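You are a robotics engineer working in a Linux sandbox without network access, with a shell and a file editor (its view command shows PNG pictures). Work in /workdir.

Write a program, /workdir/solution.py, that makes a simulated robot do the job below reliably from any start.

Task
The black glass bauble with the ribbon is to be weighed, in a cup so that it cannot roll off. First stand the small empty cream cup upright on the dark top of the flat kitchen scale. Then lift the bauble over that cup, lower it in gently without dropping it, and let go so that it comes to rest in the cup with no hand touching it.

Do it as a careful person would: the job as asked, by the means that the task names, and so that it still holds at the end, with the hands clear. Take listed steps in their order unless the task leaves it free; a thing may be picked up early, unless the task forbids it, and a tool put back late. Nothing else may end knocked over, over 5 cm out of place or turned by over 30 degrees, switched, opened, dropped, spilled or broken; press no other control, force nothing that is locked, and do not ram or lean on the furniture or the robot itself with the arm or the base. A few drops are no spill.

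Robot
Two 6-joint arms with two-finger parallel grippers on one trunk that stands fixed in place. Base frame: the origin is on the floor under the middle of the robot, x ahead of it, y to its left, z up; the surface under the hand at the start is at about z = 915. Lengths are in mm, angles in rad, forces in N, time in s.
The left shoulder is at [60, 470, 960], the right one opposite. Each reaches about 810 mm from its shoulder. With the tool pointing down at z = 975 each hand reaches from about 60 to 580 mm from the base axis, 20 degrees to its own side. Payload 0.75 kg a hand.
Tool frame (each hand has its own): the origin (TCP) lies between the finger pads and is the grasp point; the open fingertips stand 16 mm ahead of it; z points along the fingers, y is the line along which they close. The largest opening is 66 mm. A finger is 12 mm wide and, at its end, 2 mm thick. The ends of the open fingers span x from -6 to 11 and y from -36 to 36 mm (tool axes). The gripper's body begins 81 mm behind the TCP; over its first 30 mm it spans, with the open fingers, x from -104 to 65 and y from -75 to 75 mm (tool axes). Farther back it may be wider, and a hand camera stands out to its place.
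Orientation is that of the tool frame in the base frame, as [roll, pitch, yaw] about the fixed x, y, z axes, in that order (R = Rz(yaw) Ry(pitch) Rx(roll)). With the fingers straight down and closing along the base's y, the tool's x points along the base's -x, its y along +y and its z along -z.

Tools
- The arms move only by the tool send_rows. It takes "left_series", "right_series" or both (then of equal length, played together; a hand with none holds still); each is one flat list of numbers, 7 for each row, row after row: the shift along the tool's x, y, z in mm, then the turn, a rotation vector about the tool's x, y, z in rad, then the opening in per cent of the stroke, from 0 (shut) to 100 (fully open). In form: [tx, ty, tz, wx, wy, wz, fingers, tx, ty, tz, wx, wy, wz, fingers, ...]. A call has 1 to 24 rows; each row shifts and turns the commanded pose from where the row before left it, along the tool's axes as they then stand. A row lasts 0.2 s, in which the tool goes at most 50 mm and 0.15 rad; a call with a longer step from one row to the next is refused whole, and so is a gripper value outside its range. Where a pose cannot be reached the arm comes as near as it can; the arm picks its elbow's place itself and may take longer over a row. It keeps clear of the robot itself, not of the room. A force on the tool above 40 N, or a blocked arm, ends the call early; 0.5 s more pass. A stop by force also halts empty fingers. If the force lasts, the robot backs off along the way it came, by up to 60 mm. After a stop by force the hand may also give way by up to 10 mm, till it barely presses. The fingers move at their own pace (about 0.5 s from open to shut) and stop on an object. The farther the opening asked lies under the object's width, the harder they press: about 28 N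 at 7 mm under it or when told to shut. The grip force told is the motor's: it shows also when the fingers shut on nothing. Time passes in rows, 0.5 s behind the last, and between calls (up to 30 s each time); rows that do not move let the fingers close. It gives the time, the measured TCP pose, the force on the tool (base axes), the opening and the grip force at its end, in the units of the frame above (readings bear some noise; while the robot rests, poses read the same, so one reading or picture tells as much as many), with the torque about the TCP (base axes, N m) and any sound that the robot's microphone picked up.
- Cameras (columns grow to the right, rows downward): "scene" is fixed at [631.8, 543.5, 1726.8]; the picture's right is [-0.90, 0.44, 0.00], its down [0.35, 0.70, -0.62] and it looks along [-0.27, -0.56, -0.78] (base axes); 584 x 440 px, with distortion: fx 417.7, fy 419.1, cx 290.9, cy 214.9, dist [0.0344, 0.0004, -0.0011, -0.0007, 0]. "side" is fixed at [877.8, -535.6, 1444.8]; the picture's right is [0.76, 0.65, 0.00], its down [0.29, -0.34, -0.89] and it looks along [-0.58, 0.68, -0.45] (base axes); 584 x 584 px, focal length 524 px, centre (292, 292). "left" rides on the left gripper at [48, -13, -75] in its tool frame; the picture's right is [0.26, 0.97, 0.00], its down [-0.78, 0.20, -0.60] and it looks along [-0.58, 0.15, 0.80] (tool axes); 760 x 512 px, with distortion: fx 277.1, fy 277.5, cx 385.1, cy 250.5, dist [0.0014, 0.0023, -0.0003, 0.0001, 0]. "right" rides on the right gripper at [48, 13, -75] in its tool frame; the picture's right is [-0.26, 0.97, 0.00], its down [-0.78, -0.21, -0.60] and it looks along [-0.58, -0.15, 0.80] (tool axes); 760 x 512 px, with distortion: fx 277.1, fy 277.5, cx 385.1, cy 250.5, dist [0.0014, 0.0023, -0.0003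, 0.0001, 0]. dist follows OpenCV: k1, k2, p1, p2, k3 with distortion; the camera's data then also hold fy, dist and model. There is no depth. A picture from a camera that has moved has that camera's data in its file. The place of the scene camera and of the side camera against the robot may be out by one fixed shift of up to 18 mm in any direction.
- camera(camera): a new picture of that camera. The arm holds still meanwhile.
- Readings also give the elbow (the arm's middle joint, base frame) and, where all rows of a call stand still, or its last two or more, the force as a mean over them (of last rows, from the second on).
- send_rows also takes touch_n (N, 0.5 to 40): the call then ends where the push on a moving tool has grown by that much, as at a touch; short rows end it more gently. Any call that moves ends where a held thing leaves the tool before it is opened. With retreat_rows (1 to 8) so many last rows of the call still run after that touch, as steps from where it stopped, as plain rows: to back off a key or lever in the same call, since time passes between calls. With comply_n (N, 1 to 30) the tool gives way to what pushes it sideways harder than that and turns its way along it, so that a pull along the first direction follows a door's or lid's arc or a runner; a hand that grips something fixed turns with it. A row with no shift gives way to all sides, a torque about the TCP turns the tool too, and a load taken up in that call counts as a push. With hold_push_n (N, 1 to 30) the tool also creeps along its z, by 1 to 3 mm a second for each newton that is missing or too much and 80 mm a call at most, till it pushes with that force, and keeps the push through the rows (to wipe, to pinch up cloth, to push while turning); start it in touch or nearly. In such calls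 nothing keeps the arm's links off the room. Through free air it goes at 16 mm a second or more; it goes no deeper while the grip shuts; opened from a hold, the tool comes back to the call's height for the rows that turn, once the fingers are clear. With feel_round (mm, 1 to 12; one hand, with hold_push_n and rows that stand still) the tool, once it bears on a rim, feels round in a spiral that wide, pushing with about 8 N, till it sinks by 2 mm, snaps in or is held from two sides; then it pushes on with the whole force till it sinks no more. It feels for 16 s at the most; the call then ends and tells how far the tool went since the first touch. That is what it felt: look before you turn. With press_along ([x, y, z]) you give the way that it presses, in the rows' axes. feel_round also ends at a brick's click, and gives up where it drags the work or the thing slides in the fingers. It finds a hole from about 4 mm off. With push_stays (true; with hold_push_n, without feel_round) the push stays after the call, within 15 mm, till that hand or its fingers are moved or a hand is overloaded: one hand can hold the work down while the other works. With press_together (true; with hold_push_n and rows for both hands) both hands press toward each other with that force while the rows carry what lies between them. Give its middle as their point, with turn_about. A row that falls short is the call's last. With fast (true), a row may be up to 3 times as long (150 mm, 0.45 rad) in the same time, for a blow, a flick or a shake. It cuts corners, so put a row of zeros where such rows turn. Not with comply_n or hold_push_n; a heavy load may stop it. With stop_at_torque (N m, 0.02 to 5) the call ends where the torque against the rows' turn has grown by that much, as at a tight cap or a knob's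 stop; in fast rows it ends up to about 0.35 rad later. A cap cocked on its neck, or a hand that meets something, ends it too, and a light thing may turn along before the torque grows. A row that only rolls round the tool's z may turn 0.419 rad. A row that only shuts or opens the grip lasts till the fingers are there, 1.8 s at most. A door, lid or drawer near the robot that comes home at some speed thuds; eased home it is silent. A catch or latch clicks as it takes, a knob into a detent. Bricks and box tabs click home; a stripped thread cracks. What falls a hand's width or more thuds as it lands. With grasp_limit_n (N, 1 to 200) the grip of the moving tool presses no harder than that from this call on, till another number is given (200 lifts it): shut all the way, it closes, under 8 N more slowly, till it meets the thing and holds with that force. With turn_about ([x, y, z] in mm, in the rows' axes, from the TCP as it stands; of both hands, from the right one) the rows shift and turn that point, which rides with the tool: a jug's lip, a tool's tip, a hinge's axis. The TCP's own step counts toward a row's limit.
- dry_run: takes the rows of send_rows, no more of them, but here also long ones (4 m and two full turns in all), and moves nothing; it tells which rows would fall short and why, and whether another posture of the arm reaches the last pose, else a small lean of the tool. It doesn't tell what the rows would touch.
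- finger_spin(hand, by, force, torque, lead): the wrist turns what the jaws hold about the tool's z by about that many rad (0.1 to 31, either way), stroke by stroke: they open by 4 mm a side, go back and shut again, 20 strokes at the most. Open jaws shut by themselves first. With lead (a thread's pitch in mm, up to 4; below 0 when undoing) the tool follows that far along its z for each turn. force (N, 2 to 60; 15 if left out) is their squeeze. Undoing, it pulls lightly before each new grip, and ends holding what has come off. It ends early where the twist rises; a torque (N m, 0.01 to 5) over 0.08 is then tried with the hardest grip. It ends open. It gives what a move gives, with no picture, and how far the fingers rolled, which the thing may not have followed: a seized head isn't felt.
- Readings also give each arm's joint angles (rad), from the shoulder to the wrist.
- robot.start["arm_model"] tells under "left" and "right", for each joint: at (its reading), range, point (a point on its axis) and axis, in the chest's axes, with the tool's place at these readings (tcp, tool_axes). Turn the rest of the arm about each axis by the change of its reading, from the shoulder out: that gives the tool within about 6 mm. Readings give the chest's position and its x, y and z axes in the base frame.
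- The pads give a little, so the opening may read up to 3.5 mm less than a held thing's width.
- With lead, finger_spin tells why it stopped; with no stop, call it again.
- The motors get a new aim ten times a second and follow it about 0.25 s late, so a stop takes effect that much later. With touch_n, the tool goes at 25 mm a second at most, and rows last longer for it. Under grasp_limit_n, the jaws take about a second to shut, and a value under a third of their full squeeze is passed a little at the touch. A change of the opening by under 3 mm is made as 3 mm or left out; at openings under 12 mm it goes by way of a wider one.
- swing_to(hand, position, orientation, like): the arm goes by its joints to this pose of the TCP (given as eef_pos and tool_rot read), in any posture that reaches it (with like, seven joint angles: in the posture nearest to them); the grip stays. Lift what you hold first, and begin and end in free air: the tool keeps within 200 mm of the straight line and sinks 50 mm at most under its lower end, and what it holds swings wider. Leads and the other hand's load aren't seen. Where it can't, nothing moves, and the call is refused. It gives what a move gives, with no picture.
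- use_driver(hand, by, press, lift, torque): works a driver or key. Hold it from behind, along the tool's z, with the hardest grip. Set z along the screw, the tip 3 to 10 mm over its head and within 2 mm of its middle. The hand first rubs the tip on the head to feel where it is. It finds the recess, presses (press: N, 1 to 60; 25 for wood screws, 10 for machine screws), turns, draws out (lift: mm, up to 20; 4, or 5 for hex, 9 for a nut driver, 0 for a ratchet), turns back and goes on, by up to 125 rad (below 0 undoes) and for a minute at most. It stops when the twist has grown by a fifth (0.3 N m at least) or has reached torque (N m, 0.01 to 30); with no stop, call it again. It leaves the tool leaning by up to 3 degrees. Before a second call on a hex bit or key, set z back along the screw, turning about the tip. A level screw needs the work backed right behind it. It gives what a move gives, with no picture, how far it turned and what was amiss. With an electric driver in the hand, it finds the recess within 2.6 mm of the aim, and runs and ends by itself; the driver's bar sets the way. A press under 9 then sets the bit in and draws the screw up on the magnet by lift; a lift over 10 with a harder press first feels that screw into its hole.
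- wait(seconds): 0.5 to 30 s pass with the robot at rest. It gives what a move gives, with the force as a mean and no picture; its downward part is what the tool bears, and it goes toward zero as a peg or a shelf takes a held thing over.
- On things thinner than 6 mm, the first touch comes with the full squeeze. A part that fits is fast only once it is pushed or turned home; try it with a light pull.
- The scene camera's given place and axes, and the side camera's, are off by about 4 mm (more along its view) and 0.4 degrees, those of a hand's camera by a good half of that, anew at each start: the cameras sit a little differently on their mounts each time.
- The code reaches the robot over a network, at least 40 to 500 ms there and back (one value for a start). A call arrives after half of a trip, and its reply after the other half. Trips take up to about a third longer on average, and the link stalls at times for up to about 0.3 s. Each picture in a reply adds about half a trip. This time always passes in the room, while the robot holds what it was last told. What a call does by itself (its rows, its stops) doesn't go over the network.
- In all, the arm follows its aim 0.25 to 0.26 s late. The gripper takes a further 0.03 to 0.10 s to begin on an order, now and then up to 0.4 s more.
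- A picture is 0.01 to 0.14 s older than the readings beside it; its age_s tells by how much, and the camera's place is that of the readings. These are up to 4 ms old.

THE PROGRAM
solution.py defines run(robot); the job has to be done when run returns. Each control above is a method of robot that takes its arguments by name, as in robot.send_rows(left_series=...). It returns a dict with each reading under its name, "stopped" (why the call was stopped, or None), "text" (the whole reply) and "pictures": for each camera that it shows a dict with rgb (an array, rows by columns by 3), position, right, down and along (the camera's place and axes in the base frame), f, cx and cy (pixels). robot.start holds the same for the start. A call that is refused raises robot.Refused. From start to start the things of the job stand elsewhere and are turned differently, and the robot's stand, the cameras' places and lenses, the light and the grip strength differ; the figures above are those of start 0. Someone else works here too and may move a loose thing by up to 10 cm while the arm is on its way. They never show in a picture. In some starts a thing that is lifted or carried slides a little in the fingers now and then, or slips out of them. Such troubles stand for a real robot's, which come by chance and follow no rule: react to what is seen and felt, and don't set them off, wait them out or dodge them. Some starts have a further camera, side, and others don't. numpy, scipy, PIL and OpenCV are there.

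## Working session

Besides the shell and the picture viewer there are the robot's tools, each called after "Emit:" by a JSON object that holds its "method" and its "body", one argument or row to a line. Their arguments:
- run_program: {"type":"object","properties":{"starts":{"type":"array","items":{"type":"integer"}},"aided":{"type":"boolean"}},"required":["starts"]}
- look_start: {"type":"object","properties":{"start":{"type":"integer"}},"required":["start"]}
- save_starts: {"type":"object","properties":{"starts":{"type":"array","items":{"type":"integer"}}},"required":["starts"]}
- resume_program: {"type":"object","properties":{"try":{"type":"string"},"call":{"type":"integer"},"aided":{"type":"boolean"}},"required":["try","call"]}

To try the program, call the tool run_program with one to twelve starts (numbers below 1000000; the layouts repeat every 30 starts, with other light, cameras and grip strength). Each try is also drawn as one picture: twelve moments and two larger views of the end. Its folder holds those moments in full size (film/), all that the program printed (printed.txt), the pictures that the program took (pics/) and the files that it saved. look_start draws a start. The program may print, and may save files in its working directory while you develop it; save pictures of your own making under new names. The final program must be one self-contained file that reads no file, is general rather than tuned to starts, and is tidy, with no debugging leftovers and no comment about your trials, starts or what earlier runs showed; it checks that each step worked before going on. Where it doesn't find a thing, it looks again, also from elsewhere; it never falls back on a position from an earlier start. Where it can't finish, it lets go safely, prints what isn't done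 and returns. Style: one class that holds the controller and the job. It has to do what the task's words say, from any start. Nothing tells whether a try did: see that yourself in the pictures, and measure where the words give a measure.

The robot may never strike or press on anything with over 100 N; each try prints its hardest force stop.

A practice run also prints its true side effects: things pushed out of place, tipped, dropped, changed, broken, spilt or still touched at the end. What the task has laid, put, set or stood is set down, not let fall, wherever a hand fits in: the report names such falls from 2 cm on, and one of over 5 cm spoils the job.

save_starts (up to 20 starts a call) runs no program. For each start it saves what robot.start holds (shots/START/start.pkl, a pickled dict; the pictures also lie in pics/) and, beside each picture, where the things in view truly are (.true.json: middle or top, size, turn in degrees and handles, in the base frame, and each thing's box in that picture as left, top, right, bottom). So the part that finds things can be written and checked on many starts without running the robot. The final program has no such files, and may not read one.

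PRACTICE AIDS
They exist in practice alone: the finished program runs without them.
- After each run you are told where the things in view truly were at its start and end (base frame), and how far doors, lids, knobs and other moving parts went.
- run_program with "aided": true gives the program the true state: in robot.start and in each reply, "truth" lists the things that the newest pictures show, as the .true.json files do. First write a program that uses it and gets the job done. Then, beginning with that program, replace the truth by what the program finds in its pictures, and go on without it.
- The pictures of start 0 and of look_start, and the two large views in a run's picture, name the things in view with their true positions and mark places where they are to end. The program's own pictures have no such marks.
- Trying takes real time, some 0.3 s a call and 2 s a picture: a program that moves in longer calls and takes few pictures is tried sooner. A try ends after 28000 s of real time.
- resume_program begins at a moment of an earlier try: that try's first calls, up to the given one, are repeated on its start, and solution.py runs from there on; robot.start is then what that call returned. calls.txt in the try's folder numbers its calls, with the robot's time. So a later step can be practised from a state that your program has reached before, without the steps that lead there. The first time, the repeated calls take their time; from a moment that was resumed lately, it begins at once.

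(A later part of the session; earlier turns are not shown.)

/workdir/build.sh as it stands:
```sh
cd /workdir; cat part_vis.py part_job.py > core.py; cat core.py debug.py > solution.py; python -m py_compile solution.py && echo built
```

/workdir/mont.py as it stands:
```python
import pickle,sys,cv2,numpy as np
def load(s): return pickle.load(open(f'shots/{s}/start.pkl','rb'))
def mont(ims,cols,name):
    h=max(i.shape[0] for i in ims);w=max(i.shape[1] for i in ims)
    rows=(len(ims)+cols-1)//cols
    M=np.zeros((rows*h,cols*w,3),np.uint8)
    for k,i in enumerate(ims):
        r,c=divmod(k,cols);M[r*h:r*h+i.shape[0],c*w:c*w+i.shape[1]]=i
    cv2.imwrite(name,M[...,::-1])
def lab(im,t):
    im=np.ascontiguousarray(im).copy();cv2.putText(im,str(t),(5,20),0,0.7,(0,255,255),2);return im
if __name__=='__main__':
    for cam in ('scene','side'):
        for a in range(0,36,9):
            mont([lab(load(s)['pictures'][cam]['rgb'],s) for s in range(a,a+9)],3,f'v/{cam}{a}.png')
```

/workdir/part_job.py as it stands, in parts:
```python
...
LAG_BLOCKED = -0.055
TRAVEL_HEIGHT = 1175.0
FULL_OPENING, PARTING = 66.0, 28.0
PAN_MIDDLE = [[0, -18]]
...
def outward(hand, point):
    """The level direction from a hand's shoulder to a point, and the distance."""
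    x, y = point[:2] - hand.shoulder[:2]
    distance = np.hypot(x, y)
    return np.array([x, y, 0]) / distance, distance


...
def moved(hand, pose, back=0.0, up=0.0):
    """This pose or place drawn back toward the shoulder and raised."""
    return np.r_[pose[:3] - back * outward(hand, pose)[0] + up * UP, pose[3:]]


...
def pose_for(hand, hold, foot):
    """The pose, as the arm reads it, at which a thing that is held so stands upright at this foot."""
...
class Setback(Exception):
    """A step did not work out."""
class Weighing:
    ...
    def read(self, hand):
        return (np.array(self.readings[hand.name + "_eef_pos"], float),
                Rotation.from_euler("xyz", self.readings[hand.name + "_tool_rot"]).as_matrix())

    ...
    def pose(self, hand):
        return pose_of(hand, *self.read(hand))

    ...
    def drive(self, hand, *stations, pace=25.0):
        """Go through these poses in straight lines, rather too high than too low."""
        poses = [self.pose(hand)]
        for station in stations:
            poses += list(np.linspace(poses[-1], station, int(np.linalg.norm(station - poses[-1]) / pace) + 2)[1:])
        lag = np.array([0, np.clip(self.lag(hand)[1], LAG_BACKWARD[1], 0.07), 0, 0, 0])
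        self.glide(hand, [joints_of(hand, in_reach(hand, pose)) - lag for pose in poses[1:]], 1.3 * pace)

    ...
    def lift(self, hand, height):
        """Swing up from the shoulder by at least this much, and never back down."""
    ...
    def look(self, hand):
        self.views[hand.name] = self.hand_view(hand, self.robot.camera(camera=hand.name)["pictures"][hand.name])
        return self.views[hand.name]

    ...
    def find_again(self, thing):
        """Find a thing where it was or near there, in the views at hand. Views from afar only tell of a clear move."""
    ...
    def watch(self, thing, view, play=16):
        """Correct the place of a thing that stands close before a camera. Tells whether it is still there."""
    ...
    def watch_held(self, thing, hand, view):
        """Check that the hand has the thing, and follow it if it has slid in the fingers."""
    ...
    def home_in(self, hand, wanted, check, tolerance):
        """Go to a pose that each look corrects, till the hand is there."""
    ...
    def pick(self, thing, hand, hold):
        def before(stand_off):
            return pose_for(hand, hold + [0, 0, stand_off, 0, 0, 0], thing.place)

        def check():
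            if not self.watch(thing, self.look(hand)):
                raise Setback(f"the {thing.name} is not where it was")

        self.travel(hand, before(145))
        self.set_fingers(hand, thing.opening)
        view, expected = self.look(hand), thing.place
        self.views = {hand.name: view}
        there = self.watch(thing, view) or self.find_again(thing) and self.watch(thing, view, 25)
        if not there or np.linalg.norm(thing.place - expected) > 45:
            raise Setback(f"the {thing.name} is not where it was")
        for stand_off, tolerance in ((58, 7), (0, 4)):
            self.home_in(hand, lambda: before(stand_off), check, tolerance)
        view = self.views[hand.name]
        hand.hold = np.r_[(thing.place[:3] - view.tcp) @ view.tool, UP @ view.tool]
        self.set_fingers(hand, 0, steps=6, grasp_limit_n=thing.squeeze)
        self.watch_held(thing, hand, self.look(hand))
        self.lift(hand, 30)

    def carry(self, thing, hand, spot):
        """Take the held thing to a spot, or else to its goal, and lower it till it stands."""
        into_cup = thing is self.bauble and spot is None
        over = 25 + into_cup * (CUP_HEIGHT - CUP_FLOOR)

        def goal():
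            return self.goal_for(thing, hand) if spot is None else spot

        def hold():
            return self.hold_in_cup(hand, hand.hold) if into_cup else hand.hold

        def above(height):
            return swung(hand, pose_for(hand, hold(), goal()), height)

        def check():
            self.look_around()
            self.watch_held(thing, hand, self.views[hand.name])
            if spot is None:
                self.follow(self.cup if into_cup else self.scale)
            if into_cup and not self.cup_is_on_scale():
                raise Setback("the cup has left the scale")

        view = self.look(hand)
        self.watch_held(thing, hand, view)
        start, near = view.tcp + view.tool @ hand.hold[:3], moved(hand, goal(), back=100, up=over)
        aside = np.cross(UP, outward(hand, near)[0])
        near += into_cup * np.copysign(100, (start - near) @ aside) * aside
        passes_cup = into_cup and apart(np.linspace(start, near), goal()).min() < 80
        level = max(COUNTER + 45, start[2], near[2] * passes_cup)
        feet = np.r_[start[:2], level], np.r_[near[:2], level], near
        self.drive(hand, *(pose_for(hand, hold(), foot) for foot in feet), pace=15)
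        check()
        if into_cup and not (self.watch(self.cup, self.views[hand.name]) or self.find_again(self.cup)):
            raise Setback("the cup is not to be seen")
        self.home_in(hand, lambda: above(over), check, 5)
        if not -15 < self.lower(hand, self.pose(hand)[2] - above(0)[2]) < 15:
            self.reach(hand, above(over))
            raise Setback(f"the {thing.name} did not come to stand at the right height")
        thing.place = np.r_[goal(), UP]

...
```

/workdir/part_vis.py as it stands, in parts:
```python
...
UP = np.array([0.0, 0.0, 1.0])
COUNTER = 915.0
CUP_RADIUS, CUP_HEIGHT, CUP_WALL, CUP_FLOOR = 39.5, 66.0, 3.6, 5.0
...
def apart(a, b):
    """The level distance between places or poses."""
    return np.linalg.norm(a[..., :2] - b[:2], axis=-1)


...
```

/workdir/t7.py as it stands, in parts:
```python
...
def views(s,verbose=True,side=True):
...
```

```bash
cd /workdir && grep -v " look l" runs/015_start65/trace.txt | cut -c1-200 | sed -n 18,75p; grep -h -B4 -A1 "watch cup" runs/015_start5[2679]/trace.txt runs/015_start62/trace.txt | grep -A2 "follow cup" | grep -v "^--" | cut -c1-180
```

```text
 18 plan cup right hold [ 29.51 -36.7   54.57  -0.42  -0.    -0.91] tilt 25 spot None
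 21 look r  tcp [ 489.8 -308.8 1110.5] lag [ 0 17  4  4 -2] shift [ 2.2 -1.7  1.1] tw [-1.4 -2.3 -0.6] t/r [23. -3.] F [8. 3. 6.] w 43.9 0.0
 21 watch cup True [ 559.13 -316.83  915.06] q 0.48->0.52 by [0.3 0.4 0.1] true [ 556. -313.  915.    0.]
 23 look r  tcp [ 526.4 -295.9 1028.1] lag [ 0  4  0  9 -2] shift [ 2.3 -2.6  2. ] tw [-1.5 -2.3 -0.4] t/r [22. -3.] F [3. 1. 6.] w 43.9 0.0
 23 watch cup True [ 558.6  -317.14  916.12] q 0.57->0.61 by [-0.5 -0.3  1.1] true [ 556. -313.  915.    0.]
 26 look r  tcp [ 548.5 -280.9  975.4] lag [-4  4  3  5 -3] shift [ 3.9 -1.7  1.2] tw [-1.2 -2.3 -0.2] t/r [23. -3.] F [-2. -2.  4.] w 43.9 0.1
 26 watch cup True [ 560.01 -315.75  915.4 ] q 0.20->0.63 by [1.4 1.4 0.4] true [ 556. -313.  915.    0.]
 28 look r UNPLACED tcp [ 548.2 -279.9  974.2] lag [-1  7  2  5  1] shift [ 3.9 -1.7  1.2] tw [-1.2 -2.3 -0.2] t/r [23. -3.] F [-8. -4. -0.] w 4.4 33.2
 28 watch_held hold [ 27.77 -35.73  52.93  -0.43  -0.    -0.91] foot [ 560.6 -313.6  914.5] axis [0. 0. 1.] q 0.05->0.56 by [1.1 1.2 0.3] true [ 556. -311.  915.    0.]
 31 lift 30 z 1007.0 lag 52
 32 look r  tcp [ 544.4 -281.1 1009.7] lag [-1 52  3  7  4] shift [ 2.8 -1.9  1.8] tw [-1.  -2.4 -0.1] t/r [26. -2.] F [ 5.  1. -7.] w 4.4 32.8
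 32 watch_held hold [ 27.77 -35.73  52.93  -0.43  -0.    -0.91] foot [ 560.4 -313.4  950.2] axis [-0.06 -0.02  1.  ] q 0.53->0.56 by [-0.2 -0.  -0.2] true [ 555. -311.  947.    4.]
 36 look r  tcp [ 358.2 -148.8 1022.5] lag [-5 38  4  3  3] shift [ 0.2 -0.7  2.3] tw [-1.1 -2.3 -0.4] t/r [23. -2.] F [12. 11.  2.] w 4.4 32.7
 36 watch_held hold [ 27.77 -35.73  52.93  -0.43  -0.    -0.91] foot [ 384.2 -173.3  962.7] axis [-0.   -0.01  1.  ] q 0.38->0.43 by [-0.5  0.3 -0.4] true [ 380. -168.  961.    1.]
 36 follow scale [ 472.65 -105.36  915.     -0.01    1.      0.  ] [('scene', 0.87), ('right', -0.54)]
 44 look r  tcp [ 434.2  -83.2 1018.8] lag [ 0 47 12  0  0] shift [ 0.6 -2.   2.7] tw [-1.2 -2.4 -0.4] t/r [25. -2.] F [10. 10. -2.] w 4.4 33.1
 44 watch_held hold [ 27.77 -35.73  52.93  -0.43  -0.    -0.91] foot [ 461.7 -106.4  959.2] axis [-0.03 -0.04  1.  ] q 0.57->0.66 by [-0.8  0.5 -0.3] true [ 457. -102.  956.    3.]
 44 follow scale [ 472.65 -105.36  915.     -0.01    1.      0.  ] [('scene', 0.85), ('right', -0.16)]
 50 lower 24.9 late -1.0 cup [ 457. -102.  956.    3.] bauble [450. 100. 915.   0.] z 990.7 lag 4
 55 lift 5 z 995.0 lag 45
 60 look r  tcp [ 392.5 -125.4 1129.8] lag [-2 34 13  2 -2] shift [ 0.  -1.2  1.8] tw [-1.4 -2.4 -0.9] t/r [23. -2.] F [1. 2. 3.] w 66.0 0.1
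 60 find_again cup True [ 461.41 -105.23  933.      0.      0.      1.  ] [('scene', 0.66), ('left', -1.75), ('right', 0.86)]
 60 find_again bauble True [455.55  92.02 915.     0.     0.     1.  ] [('scene', 0.91), ('left', -1.67), ('right', -1.43)]
 60 plan bauble left hold [57.99  0.   29.59 -0.91 -0.   -0.41] tilt 66 spot None
 66 watch bauble True [457.58  92.1  914.01] q 0.33->0.70 by [ 2.   0.1 -1. ] true [450. 100. 915.   0.]
 69 watch bauble True [460.4   90.69 911.3 ] q 0.48->0.74 by [ 2.8 -1.4 -3.7] true [450. 100. 915.   0.]
 71 watch bauble True [460.24  91.72 915.14] q 0.68->0.76 by [-0.2  1.   0.1] true [450. 100. 915.   0.]
 73 watch_held hold [57.95  0.25 25.2  -0.91  0.   -0.41] foot [460.7  93.  914.9] axis [-0.  0.  1.] q 0.31->0.51 by [-0.6  2.  -0.7] true [454. 104. 913.   4.]
 76 lift 30 z 1009.7 lag 36
 77 watch_held hold [57.95  0.25 25.2  -0.91  0.   -0.41] foot [461.4  91.8 951. ] axis [-0.05  0.05  1.  ] q 0.46->0.54 by [-0.6 -0.2 -1.8] true [450. 107. 949.   5.]
 82 look r  tcp [ 307.6 -473.8 1179.3] lag [-2  9  6  3 -8] shift [ 4.  -3.2  0.7] tw [-1.8 -2.2 -1. ] t/r [24. -0.] F [ 2. -2.  2.] w 66.0 0.1
 82 watch_held hold [57.95  0.25 25.2  -0.91  0.   -0.41] foot [ 484.6   33.8 1014.7] axis [ 0.07 -0.06  1.  ] q 0.56->0.57 by [-0.3  0.3  0.1] true [ 484.   38. 1013.    6.]
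 82 search cup r 140 False [ 461.41 -105.23  933.      0.      0.      1.  ]
 82 follow cup [ 461.41 -105.23  933.      0.      0.      1.  ] [('scene', -0.64), ('right', 0.33)]
 82 watch cup False [ 461.41 -105.23  933.  ] q 0.18->0.28 by [ 1.2  5.5 -0.7] true [458. -99. 933.   0.]
 82 search cup r 140 False [ 461.41 -105.23  933.      0.      0.      1.  ]
 82 find_again cup False [ 461.41 -105.23  933.      0.      0.      1.  ] [('scene', -0.64), ('left', 0.06), ('right', 0.33)]
Setback: the cup is not to be seen.
 83 watch_held hold [57.95  0.25 25.2  -0.91  0.   -0.41] foot [ 484.3   33.5 1018.1] axis [ 0.07 -0.06  1.  ] q 0.55->0.57 by [-0.6  0.6  0. ] true [ 484.   38. 1015.    6.]
 87 look r  tcp [ 307.6 -473.6 1179. ] lag [-2  9  7  2 -8] shift [ 4.  -3.1  0.3] tw [-1.8 -2.3 -1. ] t/r [24. -0.] F [ 2. -1.  1.] w 66.0 0.3
 87 watch_held hold [57.95  0.25 25.2  -0.91  0.   -0.41] foot [ 483.6   33.5 1020.3] axis [ 0.06 -0.06  1.  ] q 0.53->0.57 by [-0.8  0.6 -0.1] true [ 484.   38. 1018.    6.]
 87 search cup r 140 False [ 461.41 -105.23  933.      0.      0.      1.  ]
 87 follow cup [ 461.41 -105.23  933.      0.      0.      1.  ] [('scene', -0.64), ('right', 0.3)]
 87 watch cup False [ 461.41 -105.23  933.  ] q 0.13->0.23 by [ 0.3  5.2 -0.4] true [458. -99. 933.   0.]
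 87 search cup r 140 False [ 461.41 -105.23  933.      0.      0.      1.  ]
 87 find_again cup False [ 461.41 -105.23  933.      0.      0.      1.  ] [('scene', -0.64), ('left', -0.21), ('right', 0.3)]
Setback: the cup is not to be seen.
 88 watch_held hold [57.95  0.25 25.2  -0.91  0.   -0.41] foot [ 484.2   33.7 1023.1] axis [ 0.06 -0.06  1.  ] q 0.53->0.54 by [-0.4  0.2 -0. ] true [ 484.   38. 1020.    6.]
 93 look r  tcp [ 307.7 -472.4 1178. ] lag [-2  7  8  1 -9] shift [ 4.4 -1.9 -0.7] tw [-1.7 -2.3 -1. ] t/r [24. -1.] F [ 1. -0. -1.] w 66.0 0.0
 93 watch_held hold [57.95  0.25 25.2  -0.91  0.   -0.41] foot [391.3 157.5 951.1] axis [-0.02  0.01  1.  ] q 0.51->0.56 by [-1.7  0.2 -1.4] true [380. 171. 951.   3.]
101 look r  tcp [ 307.1 -473.9 1179.5] lag [-2  6  8  1 -9] shift [ 3.6 -3.5  0.7] tw [-1.9 -2.3 -1. ] t/r [24. -1.] F [1. 0. 0.] w 66.0 0.1
101 watch_held hold [57.95  0.25 25.2  -0.91  0.   -0.41] foot [462.3  92.6 943.7] axis [-0.04  0.02  1.  ] q 0.49->0.55 by [-1.7  0.5 -1.8] true [452. 106. 942.   4.]
109 lower 27.4 late 1.0 cup [458. -99. 933.   0.] bauble [452. 106. 942.   4.] z 973.8 lag 3
114 lift 5 z 979.2 lag 36
119 look r  tcp [ 307.  -473.9 1179.8] lag [-2  5  8  1 -9] shift [ 3.8 -3.4  0.8] tw [-1.9 -2.2 -1. ] t/r [24. -1.] F [ 0. -0. -0.] w 66.0 0.0
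119 find_again cup True [ 461.41 -105.23  933.      0.      0.      1.  ] [('scene', 0.63), ('left', -1.75), ('right', 0.32)]
119 find_again bauble True [456.34  90.83 915.14   0.     0.     1.  ] [('scene', 1.05), ('left', 0.43), ('right', -1.67)]
119 plan bauble left hold [57.99  0.   29.59 -0.91 -0.   -0.41] tilt 66 spot None
116 follow cup [ 547.49 -103.86  933.      0.      0.      1.  ] [('scene', 0.24), ('right', 0.69)]
116 watch cup True [ 547.45 -103.88  934.55] q 0.33->0.77 by [-0.  -0.   1.5] true [ 551. -105.  933.    0.]
123 look l  tcp [ 304.2  471.2 1175. ] lag [ 0 10  8  0  1] shift [-3.6  1.4  0.7] tw [-1.3 -1.1 -1.3] t/r [23.  0.] F [ 2. -1.  2.] w 65.5 0.1
 75 follow cup [ 597.05 -165.1   933.      0.      0.      1.  ] [('scene', 0.41), ('right', 0.92)]
 75 watch cup True [ 595.41 -164.49  934.15] q 0.56->0.76 by [-1.6  0.6  1.2] true [ 597. -167.  933.    0.]
 83 look l  tcp [ 301.2  472.2 1180.3] lag [ 0  2 -1  1 -1] shift [ 0.2  2.  -5. ] tw [ 3.6  0.5 -3.6] t/r [-1.  0.] F [-0. -0. -0.] w 66.0 0.1
 92 follow cup [566.28 -81.73 933.     0.     0.     1.  ] [('scene', -0.07), ('right', 0.33)]
 92 watch cup True [558.49 -83.07 939.51] q 0.13->0.67 by [-7.8 -1.3  6.5] true [558. -67. 933.   0.]
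 95 look l  tcp [ 298.6  471.3 1170.7] lag [-1  0  0  0 -3] shift [-1.4  1.8  5.7] tw [-2.3 -0.2 -1.2] t/r [-0. -0.] F [-0. -1. -1.] w 65.9 0.1
139 follow cup [609.48 122.2  933.     0.     0.     1.  ] [('scene', 0.13)]
139 watch cup True [610.9  123.76 933.7 ] q 0.21->0.41 by [1.4 1.6 0.7] true [609. 126. 933.   0.]
147 look l  tcp [ 611.9  122.5 1087.2] lag [-1 50 12  6  4] shift [ 3.1 -1.1 -5.7] tw [0.1 1.6 0.5] t/r [61. -0.] F [ 1. -2. -9.] w 16.8 13.4
 71 follow cup [498.51 -49.81 933.     0.     0.     1.  ] [('scene', 0.58)]
 71 watch cup True [500.08 -48.87 932.57] q 0.17->0.36 by [ 1.6  0.9 -0.4] true [497. -51. 933.   0.]
 79 look l  tcp [ 499.4  -49.  1085.1] lag [-1 47 11  6  3] shift [ 9.9  7.4 -2.2] tw [ 0.8  1.2 -1.8] t/r [64.  2.] F [ -2.   3. -10.] w 17.4 13.5
```

```bash
cd /workdir && grep -h " look l" runs/015_start65/trace.txt | sed -n 6,12p | cut -c1-200; OMP_NUM_THREADS=1 python rl.py 015_start65:80,81,82 015_start62:70,71 015_start59:138,139 015_start57:91,92 015_start52:116
```

```text
 69 look l  tcp [ 417.8  127.  1002.5] lag [-4  3 16  4 -3] shift [ 5.5 -3.8  2.8] tw [-0.3 -1.4 -3.4] t/r [65.  3.] F [-11.   8.  -1.] w 66.0 0.0
 71 look l  tcp [459.7  93.2 977.6] lag [-1  4 16  2 -1] shift [ 4.7 -3.5  3.4] tw [-0.3 -1.4 -3.5] t/r [65.  3.] F [-9.  8.  3.] w 66.0 0.1
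 73 look l  tcp [460.6  92.4 978.1] lag [-1  6 11  1  0] shift [ 5.  -3.7  3.4] tw [-0.3 -1.4 -3.5] t/r [65.  3.] F [-8.  8.  1.] w 15.0 12.9
 77 look l  tcp [ 458.6   94.  1014.1] lag [-2 36 10  5 -2] shift [ 5.  -3.   3.7] tw [-0.3 -1.4 -3.4] t/r [68.  3.] F [ 5. -7. -7.] w 15.0 12.6
 81 look l  tcp [ 488.9   29.1 1077.6] lag [-1 39 19  0  2] shift [ 4.5 -2.6  3.8] tw [ 0.4 -1.4 -3.4] t/r [59.  3.] F [-1.  1. -9.] w 15.0 12.8
 83 look l  tcp [ 488.4   29.  1081. ] lag [-1 39 19  0  2] shift [ 3.8 -2.6  4.4] tw [ 0.3 -1.4 -3.4] t/r [59.  3.] F [-1.  1. -9.] w 15.0 12.8
 86 look l  tcp [ 487.5   29.  1083.2] lag [-1 31 18  4  0] shift [ 3.6 -3.1  4.4] tw [ 0.2 -1.4 -3.4] t/r [60.  4.] F [-4.  4. -8.] w 15.0 13.3
```

View /workdir/v/a.png

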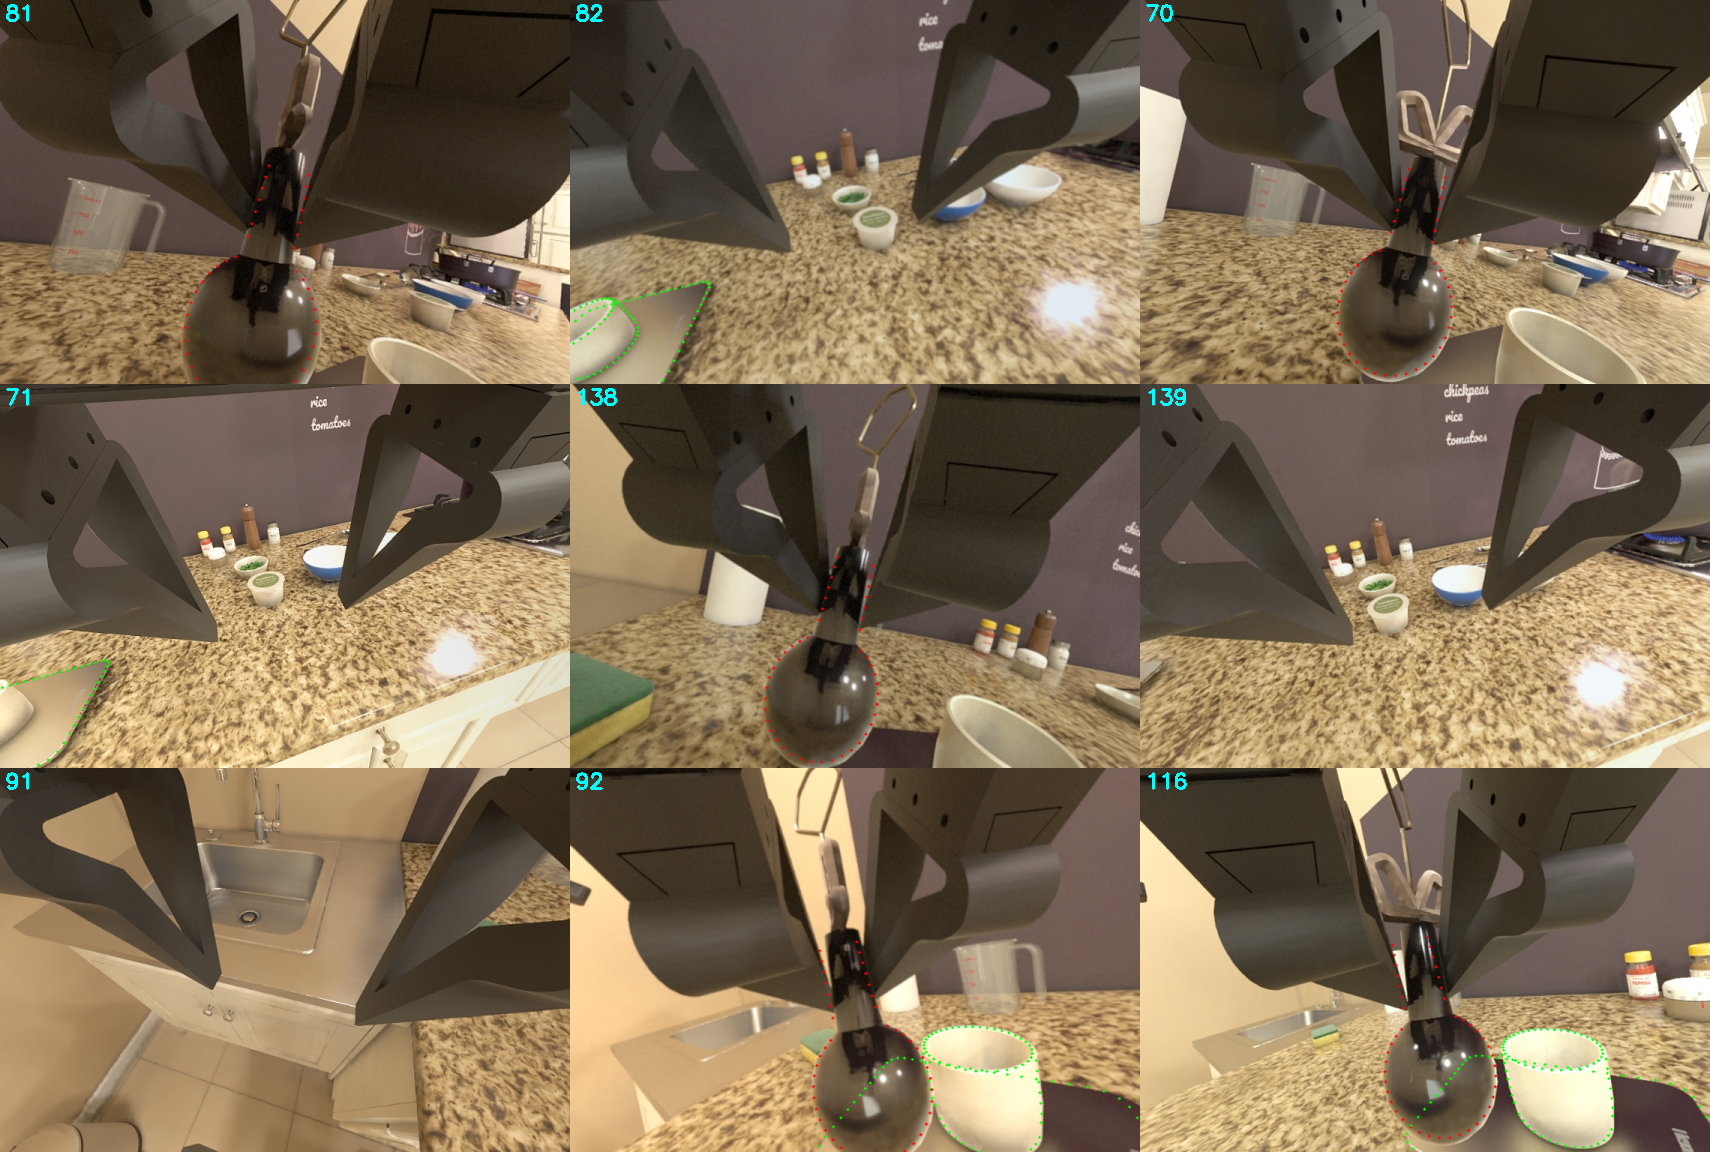

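```bash
cd /workdir && python - <<'EOF'
s=open('part_job.py').read()
def rep(a,b,n=1):
    global s
    assert s.count(a)==n,(s.count(a),a)
    s=s.replace(a,b)
a=s.index("        view = self.look(hand)\n        self.watch_held(thing, hand, view)\n        start")
b=s.index("        self.home_in(hand, lambda: above(over), check, 5)")
s=s[:a]+'''        self.watch_held(thing, hand, self.look(hand))
        before = np.r_[moved(hand, goal(), back=100 + 25 * into_cup)[:2], CARRY_HEIGHT]
        aside = 100 * into_cup * np.cross(UP, outward(hand, before)[0])
        for lookout in sorted((before + aside, before - aside), key=lambda foot: apart(foot, self.pose(hand))):
            self.haul(thing, hand, hold(), lookout)
            check()
            if not into_cup or self.watch(self.cup, self.views[hand.name]) or self.find_again(self.cup):
                break
        else:
            raise Setback("the cup is not to be seen")
        self.lift(hand, goal()[2] + over - CARRY_HEIGHT)
'''+s[b:]
rep('''    def carry(self, thing, hand, spot):''','''    def haul(self, thing, hand, hold, end):
        """Carry the held thing's foot to this point: low over the counter, but high over the cup."""
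        view = self.views[hand.name]
        start = view.tcp + view.tool @ hand.hold[:3]
        level = max(start[2], end[2])
        if thing is self.bauble and apart(np.linspace(start, end), self.cup.place).min() < 90:
            level = self.cup.place[2] + CUP_HEIGHT + 30
        feet = np.r_[start[:2], level], np.r_[end[:2], level], end
        self.drive(hand, *(pose_for(hand, hold, foot) for foot in feet), pace=15)

    def carry(self, thing, hand, spot):''')
rep("TRAVEL_HEIGHT = 1175.0\n","CARRY_HEIGHT, TRAVEL_HEIGHT = COUNTER + 48, COUNTER + 260\n")
open('part_job.py','w').write(s)
EOF
sh build.sh; sed -n '/    def haul/,/def let_go/p' part_job.py
```

```text
built
    def haul(self, thing, hand, hold, end):
        """Carry the held thing's foot to this point: low over the counter, but high over the cup."""
        view = self.views[hand.name]
        start = view.tcp + view.tool @ hand.hold[:3]
        level = max(start[2], end[2])
        if thing is self.bauble and apart(np.linspace(start, end), self.cup.place).min() < 90:
            level = self.cup.place[2] + CUP_HEIGHT + 30
        feet = np.r_[start[:2], level], np.r_[end[:2], level], end
        self.drive(hand, *(pose_for(hand, hold, foot) for foot in feet), pace=15)

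    def carry(self, thing, hand, spot):
        """Take the held thing to a spot, or else to its goal, and lower it till it stands."""
        into_cup = thing is self.bauble and spot is None
        over = 25 + into_cup * (CUP_HEIGHT - CUP_FLOOR)

        def goal():
            return self.goal_for(thing, hand) if spot is None else spot

        def hold():
            return self.hold_in_cup(hand, hand.hold) if into_cup else hand.hold

        def above(height):
            return swung(hand, pose_for(hand, hold(), goal()), height)

        def check():
            self.look_around()
            self.watch_held(thing, hand, self.views[hand.name])
            if spot is None:
                self.follow(self.cup if into_cup else self.scale)
            if into_cup and not self.cup_is_on_scale():
                raise Setback("the cup has left the scale")

        self.watch_held(thing, hand, self.look(hand))
        before = np.r_[moved(hand, goal(), back=100 + 25 * into_cup)[:2], CARRY_HEIGHT]
        aside = 100 * into_cup * np.cross(UP, outward(hand, before)[0])
        for lookout in sorted((before + aside, before - aside), key=lambda foot: apart(foot, self.pose(hand))):
            self.haul(thing, hand, hold(), lookout)
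            check()
            if not into_cup or self.watch(self.cup, self.views[hand.name]) or self.find_again(self.cup):
                break
        else:
            raise Setback("the cup is not to be seen")
        self.lift(hand, goal()[2] + over - CARRY_HEIGHT)
        self.home_in(hand, lambda: above(over), check, 5)
        if not -15 < self.lower(hand, self.pose(hand)[2] - above(0)[2]) < 15:
            self.reach(hand, above(over))
            raise Setback(f"the {thing.name} did not come to stand at the right height")
        thing.place = np.r_[goal(), UP]

    def let_go(self, thing, hand):
```

Emit:
{"method": "run_program", "body": {
  "starts": [65,66,67,68,69,70,71,72,73,74],
  "aided": true
}}

```text
start 65: the program ran to its end; ended at 204 s after 117 calls; force stops 0; side effects: none; picture: runs/016_start65/film.png
truly, at the start (base frame, mm): tasting cup middle [506.0, -302.0, 948.0], turned 49.0 degrees; kitchen scale pan top [469.0, -118.0, 933.0], turned 180.0 degrees; glass bauble middle [450.0, 100.0, 1005.0], turned 105.0 degrees; kitchen scale middle [469.0, -100.0, 924.0], turned 180.0 degrees; kitchen scale tare button middle [414.0, -14.0, 934.0], slid to -0.0 (shut 0.0, open 2.0); sponge middle [630.0, 340.0, 931.0]
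truly, at the end (base frame, mm): tasting cup middle [457.0, -102.0, 966.0], turned 71.0 degrees; kitchen scale pan top [469.0, -118.0, 933.0], turned 180.0 degrees; glass bauble middle [455.0, -99.0, 1027.0], turned 92.0 degrees; film lid middle [576.0, -550.0, 973.0], its own corners [[550.0, -514.0, 972.0], [550.0, -586.0, 972.0], [610.0, -586.0, 972.0], [610.0, -514.0, 972.0]], 100% lying open; rice cup middle [580.0, -550.0, 944.0], turned -90.0 degrees; sponge middle [630.0, 340.0, 931.0]
truly, parts that move: kitchen scale tare button slides from 0 (shut) to 2 (open) mm: -0 at the start, -0 to -0 on the way, -0 at the end; dial turns from 0 (shut) to 355 (open) degrees: 0 at the start, 0 to 0 on the way, 0 at the end
Setback: the cup is not where it was.
Done: the bauble rests in the cup on the scale.
real 439 clock 203.9 calls 117

start 66: the program ran to its end; ended at 183 s after 111 calls; force stops 0; side effects: none; picture: runs/016_start66/film.png
truly, at the start (base frame, mm): tasting cup middle [405.0, -111.0, 948.0], turned -61.0 degrees; kitchen scale pan top [600.0, 92.0, 933.0], turned 180.0 degrees; glass bauble middle [600.0, 267.0, 1005.0], turned -102.0 degrees; kitchen scale tare button middle [545.0, 196.0, 934.0], slid to -0.0 (shut 0.0, open 2.0); film lid middle [626.0, -450.0, 973.0], its own corners [[600.0, -414.0, 972.0], [600.0, -486.0, 972.0], [660.0, -486.0, 972.0], [660.0, -414.0, 972.0]], 100% lying open; kitchen scale middle [600.0, 110.0, 924.0], turned 180.0 degrees; rice cup middle [630.0, -450.0, 944.0], turned -90.0 degrees
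truly, at the end (base frame, mm): tasting cup middle [603.0, 88.0, 966.0], turned -38.0 degrees; kitchen scale pan top [600.0, 92.0, 933.0], turned -180.0 degrees; glass bauble middle [632.0, 66.0, 1020.0], turned -113.0 degrees; film lid middle [626.0, -450.0, 973.0], its own corners [[600.0, -414.0, 972.0], [600.0, -486.0, 972.0], [660.0, -486.0, 972.0], [660.0, -414.0, 972.0]], 100% lying open; rice cup middle [630.0, -450.0, 944.0], turned -90.0 degrees; kitchen scale tare button middle [545.0, 196.0, 934.0], slid to -0.0 (shut 0.0, open 2.0)
truly, parts that move: kitchen scale tare button slides from 0 (shut) to 2 (open) mm: -0 at the start, -0 to -0 on the way, -0 at the end; linen drawer slides from 0 (shut) to 410 (open) mm: 0 at the start, 0 to 0 on the way, 0 at the end
Done: the bauble rests in the cup on the scale.
real 407 clock 183.2 calls 111

start 67: the program ran to its end; ended at 184 s after 114 calls; force stops 0; side effects: none; picture: runs/016_start67/film.png
truly, at the start (base frame, mm): tasting cup middle [452.0, -371.0, 948.0], turned -157.0 degrees; kitchen scale pan top [488.0, -68.0, 933.0], turned 180.0 degrees; glass bauble middle [300.0, 181.0, 1005.0], turned 143.0 degrees; kitchen scale middle [488.0, -50.0, 924.0], turned 180.0 degrees; kitchen scale tare button middle [433.0, 36.0, 934.0], slid to -0.0 (shut 0.0, open 2.0); sponge middle [630.0, 390.0, 931.0]
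truly, at the end (base frame, mm): tasting cup middle [479.0, -55.0, 966.0], turned -128.0 degrees; kitchen scale pan top [488.0, -68.0, 933.0], turned 180.0 degrees; glass bauble middle [502.0, -83.0, 1012.0], turned 151.0 degrees; film lid middle [576.0, -500.0, 973.0], its own corners [[550.0, -464.0, 972.0], [550.0, -536.0, 972.0], [610.0, -536.0, 972.0], [610.0, -464.0, 972.0]], 100% lying open; rice cup middle [580.0, -500.0, 944.0], turned -90.0 degrees; sponge middle [630.0, 390.0, 931.0]; cereal bowl middle [610.0, -690.0, 949.0], turned 180.0 degrees
truly, parts that move: kitchen scale tare button slides from 0 (shut) to 2 (open) mm: -0 at the start, -0 to -0 on the way, -0 at the end; cutlery drawer slides from 0 (shut) to 410 (open) mm: 0 at the start, 0 to 0 on the way, 0 at the end; dial turns from 0 (shut) to 355 (open) degrees: 0 at the start, 0 to 0 on the way, 0 at the end; linen drawer slides from 0 (shut) to 410 (open) mm: 0 at the start, 0 to 0 on the way, 0 at the end
Setback: the cup is not where it was.
Done: the bauble rests in the cup on the scale.
real 426 clock 184.2 calls 114

start 68: the program ran to its end; ended at 197 s after 104 calls; force stops 0; side effects: none; picture: runs/016_start68/film.png
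truly, at the start (base frame, mm): tasting cup middle [377.0, 13.0, 948.0], turned -176.0 degrees; kitchen scale pan top [550.0, 200.0, 933.0], turned 180.0 degrees; glass bauble middle [410.0, 385.0, 1005.0], turned -53.0 degrees; kitchen scale tare button middle [495.0, 304.0, 934.0], slid to -0.0 (shut 0.0, open 2.0); kitchen scale middle [550.0, 218.0, 924.0], turned 180.0 degrees; cereal bowl middle [610.0, -390.0, 949.0], turned -180.0 degrees; cereal bowl middle [610.0, -580.0, 949.0], turned -180.0 degrees; film lid middle [576.0, -200.0, 973.0], its own corners [[550.0, -164.0, 972.0], [550.0, -236.0, 972.0], [610.0, -236.0, 972.0], [610.0, -164.0, 972.0]], 100% lying open; rice cup middle [580.0, -200.0, 944.0], turned -90.0 degrees
truly, at the end (base frame, mm): tasting cup middle [553.0, 199.0, 966.0], turned -149.0 degrees; kitchen scale pan top [550.0, 200.0, 933.0], turned -180.0 degrees; glass bauble middle [586.0, 185.0, 1020.0], turned -72.0 degrees; kitchen scale tare button middle [495.0, 304.0, 934.0], slid to -0.0 (shut 0.0, open 2.0); cereal bowl middle [610.0, -390.0, 949.0], turned -180.0 degrees; cereal bowl middle [610.0, -580.0, 949.0], turned -180.0 degrees; film lid middle [576.0, -200.0, 973.0], its own corners [[550.0, -164.0, 972.0], [550.0, -236.0, 972.0], [610.0, -236.0, 972.0], [610.0, -164.0, 972.0]], 100% lying open; kitchen scale middle [550.0, 218.0, 924.0], turned -180.0 degrees; rice cup middle [580.0, -200.0, 944.0], turned -90.0 degrees
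truly, parts that move: kitchen scale tare button slides from 0 (shut) to 2 (open) mm: -0 at the start, -0 to -0 on the way, -0 at the end; dial turns from 0 (shut) to 355 (open) degrees: 0 at the start, 0 to 0 on the way, 0 at the end
Done: the bauble rests in the cup on the scale.
real 416 clock 196.7 calls 104

start 69: the program ran to its end; ended at 186 s after 98 calls; force stops 0; side effects: none; picture: runs/016_start69/film.png
truly, at the start (base frame, mm): tasting cup middle [494.0, -234.0, 948.0], turned -96.0 degrees; kitchen scale pan top [408.0, -68.0, 933.0], turned 180.0 degrees; glass bauble middle [445.0, 201.0, 1005.0], turned -123.0 degrees; kitchen scale middle [408.0, -50.0, 924.0], turned 180.0 degrees; kitchen scale tare button middle [353.0, 36.0, 934.0], slid to -0.0 (shut 0.0, open 2.0); sponge middle [630.0, 390.0, 931.0]
truly, at the end (base frame, mm): tasting cup middle [413.0, -68.0, 966.0], turned -74.0 degrees; kitchen scale pan top [408.0, -68.0, 933.0], turned 180.0 degrees; glass bauble middle [428.0, -101.0, 1020.0], turned -143.0 degrees; film lid middle [576.0, -500.0, 973.0], its own corners [[550.0, -464.0, 972.0], [550.0, -536.0, 972.0], [610.0, -536.0, 972.0], [610.0, -464.0, 972.0]], 100% lying open; rice cup middle [580.0, -500.0, 944.0], turned -90.0 degrees; sponge middle [630.0, 390.0, 931.0]; cereal bowl middle [610.0, -690.0, 949.0], turned 180.0 degrees
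truly, parts that move: kitchen scale tare button slides from 0 (shut) to 2 (open) mm: -0 at the start, -0 to -0 on the way, -0 at the end; dial turns from 0 (shut) to 355 (open) degrees: 0 at the start, 0 to 0 on the way, 0 at the end
Done: the bauble rests in the cup on the scale.
real 393 clock 185.8 calls 98

start 70: the program ran to its end; ended at 353 s after 236 calls; force stops 0; side effects: none; picture: runs/016_start70/film.png
truly, at the start (base frame, mm): tasting cup middle [585.0, -244.0, 948.0], turned -83.0 degrees; kitchen scale pan top [600.0, 10.0, 933.0], turned 180.0 degrees; glass bauble middle [538.0, 250.0, 1005.0], turned -176.0 degrees; film lid middle [626.0, -550.0, 973.0], its own corners [[600.0, -514.0, 972.0], [600.0, -586.0, 972.0], [660.0, -586.0, 972.0], [660.0, -514.0, 972.0]], 100% lying open
truly, at the end (base frame, mm): tasting cup middle [428.0, 94.0, 948.0], turned -48.0 degrees; kitchen scale pan top [600.0, 10.0, 933.0], turned 180.0 degrees; glass bauble middle [538.0, 250.0, 1005.0], turned -176.0 degrees; film lid middle [626.0, -550.0, 973.0], its own corners [[600.0, -514.0, 972.0], [600.0, -586.0, 972.0], [660.0, -586.0, 972.0], [660.0, -514.0, 972.0]], 100% lying open; rice cup middle [630.0, -550.0, 944.0], turned -90.0 degrees
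truly, parts that move: kitchen scale tare button slides from 0 (shut) to 2 (open) mm: -0 at the start, -0 to -0 on the way, -0 at the end; dial turns from 0 (shut) to 355 (open) degrees: 0 at the start, 0 to 0 on the way, 0 at the end; linen drawer slides from 0 (shut) to 410 (open) mm: 0 at the start, 0 to 0 on the way, 0 at the end
Setback: the cup is not where it was.
Setback: the cup is not where it was.
Setback: the cup is not where it was.
Setback: the cup is not where it was.
Setback: the cup is not where it was.
Setback: the cup is not where it was.
Setback: the cup is not where it was.
Setback: the cup is not where it was.
Setback: the cup is not where it was.
Not done: the cup is not on the scale, and the bauble is not in the cup.
real 911 clock 353.0 calls 236

start 71: the program ran to its end; ended at 203 s after 112 calls; force stops 0; side effects: none; picture: runs/016_start71/film.png
truly, at the start (base frame, mm): tasting cup middle [464.0, -359.0, 948.0], turned -85.0 degrees; kitchen scale pan top [427.0, -68.0, 933.0], turned 180.0 degrees; glass bauble middle [397.0, 247.0, 1005.0], turned -161.0 degrees; kitchen scale middle [427.0, -50.0, 924.0], turned 180.0 degrees; kitchen scale tare button middle [372.0, 36.0, 934.0], slid to -0.0 (shut 0.0, open 2.0); film lid middle [626.0, -500.0, 973.0], its own corners [[600.0, -464.0, 972.0], [600.0, -536.0, 972.0], [660.0, -536.0, 972.0], [660.0, -464.0, 972.0]], 100% lying open; rice cup middle [630.0, -500.0, 944.0], turned -90.0 degrees
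truly, at the end (base frame, mm): tasting cup middle [427.0, -65.0, 966.0], turned -71.0 degrees; kitchen scale pan top [427.0, -68.0, 933.0], turned 180.0 degrees; glass bauble middle [450.0, -93.0, 1019.0], turned 175.0 degrees; film lid middle [626.0, -500.0, 973.0], its own corners [[600.0, -464.0, 972.0], [600.0, -536.0, 972.0], [660.0, -536.0, 972.0], [660.0, -464.0, 972.0]], 100% lying open; rice cup middle [630.0, -500.0, 944.0], turned -90.0 degrees
truly, parts that move: kitchen scale tare button slides from 0 (shut) to 2 (open) mm: -0 at the start, -0 to -0 on the way, -0 at the end; linen drawer slides from 0 (shut) to 410 (open) mm: 0 at the start, 0 to 0 on the way, 0 at the end
Setback: the cup is not where it was.
Done: the bauble rests in the cup on the scale.
real 432 clock 203.1 calls 112

start 72: the program ran to its end; ended at 178 s after 96 calls; force stops 0; side effects: none; picture: runs/016_start72/film.png
truly, at the start (base frame, mm): tasting cup middle [472.0, -392.0, 948.0], turned -156.0 degrees; kitchen scale pan top [497.0, -68.0, 933.0], turned 180.0 degrees; glass bauble middle [467.0, 269.0, 1005.0], turned 71.0 degrees; kitchen scale middle [497.0, -50.0, 924.0], turned 180.0 degrees; kitchen scale tare button middle [442.0, 36.0, 934.0], slid to -0.0 (shut 0.0, open 2.0); sponge middle [630.0, 390.0, 931.0]
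truly, at the end (base frame, mm): tasting cup middle [485.0, -50.0, 966.0], turned -121.0 degrees; kitchen scale pan top [497.0, -68.0, 933.0], turned 180.0 degrees; glass bauble middle [506.0, -79.0, 1020.0], turned 46.0 degrees; film lid middle [576.0, -500.0, 973.0], its own corners [[550.0, -464.0, 972.0], [550.0, -536.0, 972.0], [610.0, -536.0, 972.0], [610.0, -464.0, 972.0]], 100% lying open; rice cup middle [580.0, -500.0, 944.0], turned -90.0 degrees; sponge middle [630.0, 390.0, 931.0]; cereal bowl middle [610.0, -690.0, 949.0], turned 180.0 degrees
truly, parts that move: kitchen scale tare button slides from 0 (shut) to 2 (open) mm: -0 at the start, -0 to -0 on the way, -0 at the end; cutlery drawer slides from 0 (shut) to 410 (open) mm: 0 at the start, 0 to 0 on the way, 0 at the end; dial turns from 0 (shut) to 355 (open) degrees: 0 at the start, 0 to 0 on the way, 0 at the end
Done: the bauble rests in the cup on the scale.
real 449 clock 177.8 calls 96

start 73: the program ran to its end; ended at 172 s after 103 calls; force stops 0; side effects: none; picture: runs/016_start73/film.png
truly, at the start (base frame, mm): tasting cup middle [582.0, -216.0, 948.0], turned 71.0 degrees; kitchen scale pan top [540.0, -18.0, 933.0], turned 180.0 degrees; glass bauble middle [585.0, 168.0, 1005.0], turned 179.0 degrees; sponge middle [680.0, 440.0, 931.0]
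truly, at the end (base frame, mm): tasting cup middle [527.0, -10.0, 966.0], turned 87.0 degrees; kitchen scale pan top [540.0, -18.0, 933.0], turned 180.0 degrees; glass bauble middle [554.0, -35.0, 1020.0], turned 166.0 degrees; film lid middle [626.0, -450.0, 973.0], its own corners [[600.0, -414.0, 972.0], [600.0, -486.0, 972.0], [660.0, -486.0, 972.0], [660.0, -414.0, 972.0]], 100% lying open; rice cup middle [630.0, -450.0, 944.0], turned -90.0 degrees
truly, parts that move: kitchen scale tare button slides from 0 (shut) to 2 (open) mm: -0 at the start, -0 to -0 on the way, -0 at the end; dial turns from 0 (shut) to 355 (open) degrees: 0 at the start, 0 to 0 on the way, 0 at the end; linen drawer slides from 0 (shut) to 410 (open) mm: 0 at the start, 0 to 0 on the way, 0 at the end
Done: the bauble rests in the cup on the scale.
real 420 clock 172.1 calls 103

start 74: the program ran to its end; ended at 280 s after 154 calls; force stops 0; side effects: none; picture: runs/016_start74/film.png
truly, at the start (base frame, mm): tasting cup middle [612.0, -191.0, 948.0], turned -54.0 degrees; kitchen scale pan top [550.0, 61.0, 933.0], turned 180.0 degrees; glass bauble middle [443.0, 414.0, 1005.0], turned 176.0 degrees; kitchen scale tare button middle [495.0, 165.0, 934.0], slid to -0.0 (shut 0.0, open 2.0); kitchen scale middle [550.0, 79.0, 924.0], turned 180.0 degrees; cereal bowl middle [610.0, -640.0, 949.0], turned 180.0 degrees; film lid middle [576.0, -450.0, 973.0], its own corners [[550.0, -414.0, 972.0], [550.0, -486.0, 972.0], [610.0, -486.0, 972.0], [610.0, -414.0, 972.0]], 100% lying open; rice cup middle [580.0, -450.0, 944.0], turned -90.0 degrees; cereal bowl middle [610.0, -830.0, 949.0], turned 180.0 degrees
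truly, at the end (base frame, mm): tasting cup middle [536.0, 43.0, 966.0], turned -7.0 degrees; kitchen scale pan top [550.0, 61.0, 933.0], turned 180.0 degrees; glass bauble middle [562.0, 19.0, 1012.0], turned 144.0 degrees; film lid middle [576.0, -450.0, 973.0], its own corners [[550.0, -414.0, 972.0], [550.0, -486.0, 972.0], [610.0, -486.0, 972.0], [610.0, -414.0, 972.0]], 100% lying open; rice cup middle [580.0, -450.0, 944.0], turned -90.0 degrees; sponge middle [630.0, 440.0, 931.0]; cereal bowl middle [610.0, -640.0, 949.0], turned 180.0 degrees; kitchen scale tare button middle [495.0, 165.0, 934.0], slid to -0.0 (shut 0.0, open 2.0)
truly, parts that move: kitchen scale tare button slides from 0 (shut) to 2 (open) mm: -0 at the start, -0 to -0 on the way, -0 at the end; dial turns from 0 (shut) to 355 (open) degrees: 0 at the start, 0 to 0 on the way, 0 at the end; linen drawer slides from 0 (shut) to 410 (open) mm: 0 at the start, 0 to 0 on the way, 0 at the end
Done: the bauble rests in the cup on the scale.
real 541 clock 280.2 calls 154
```

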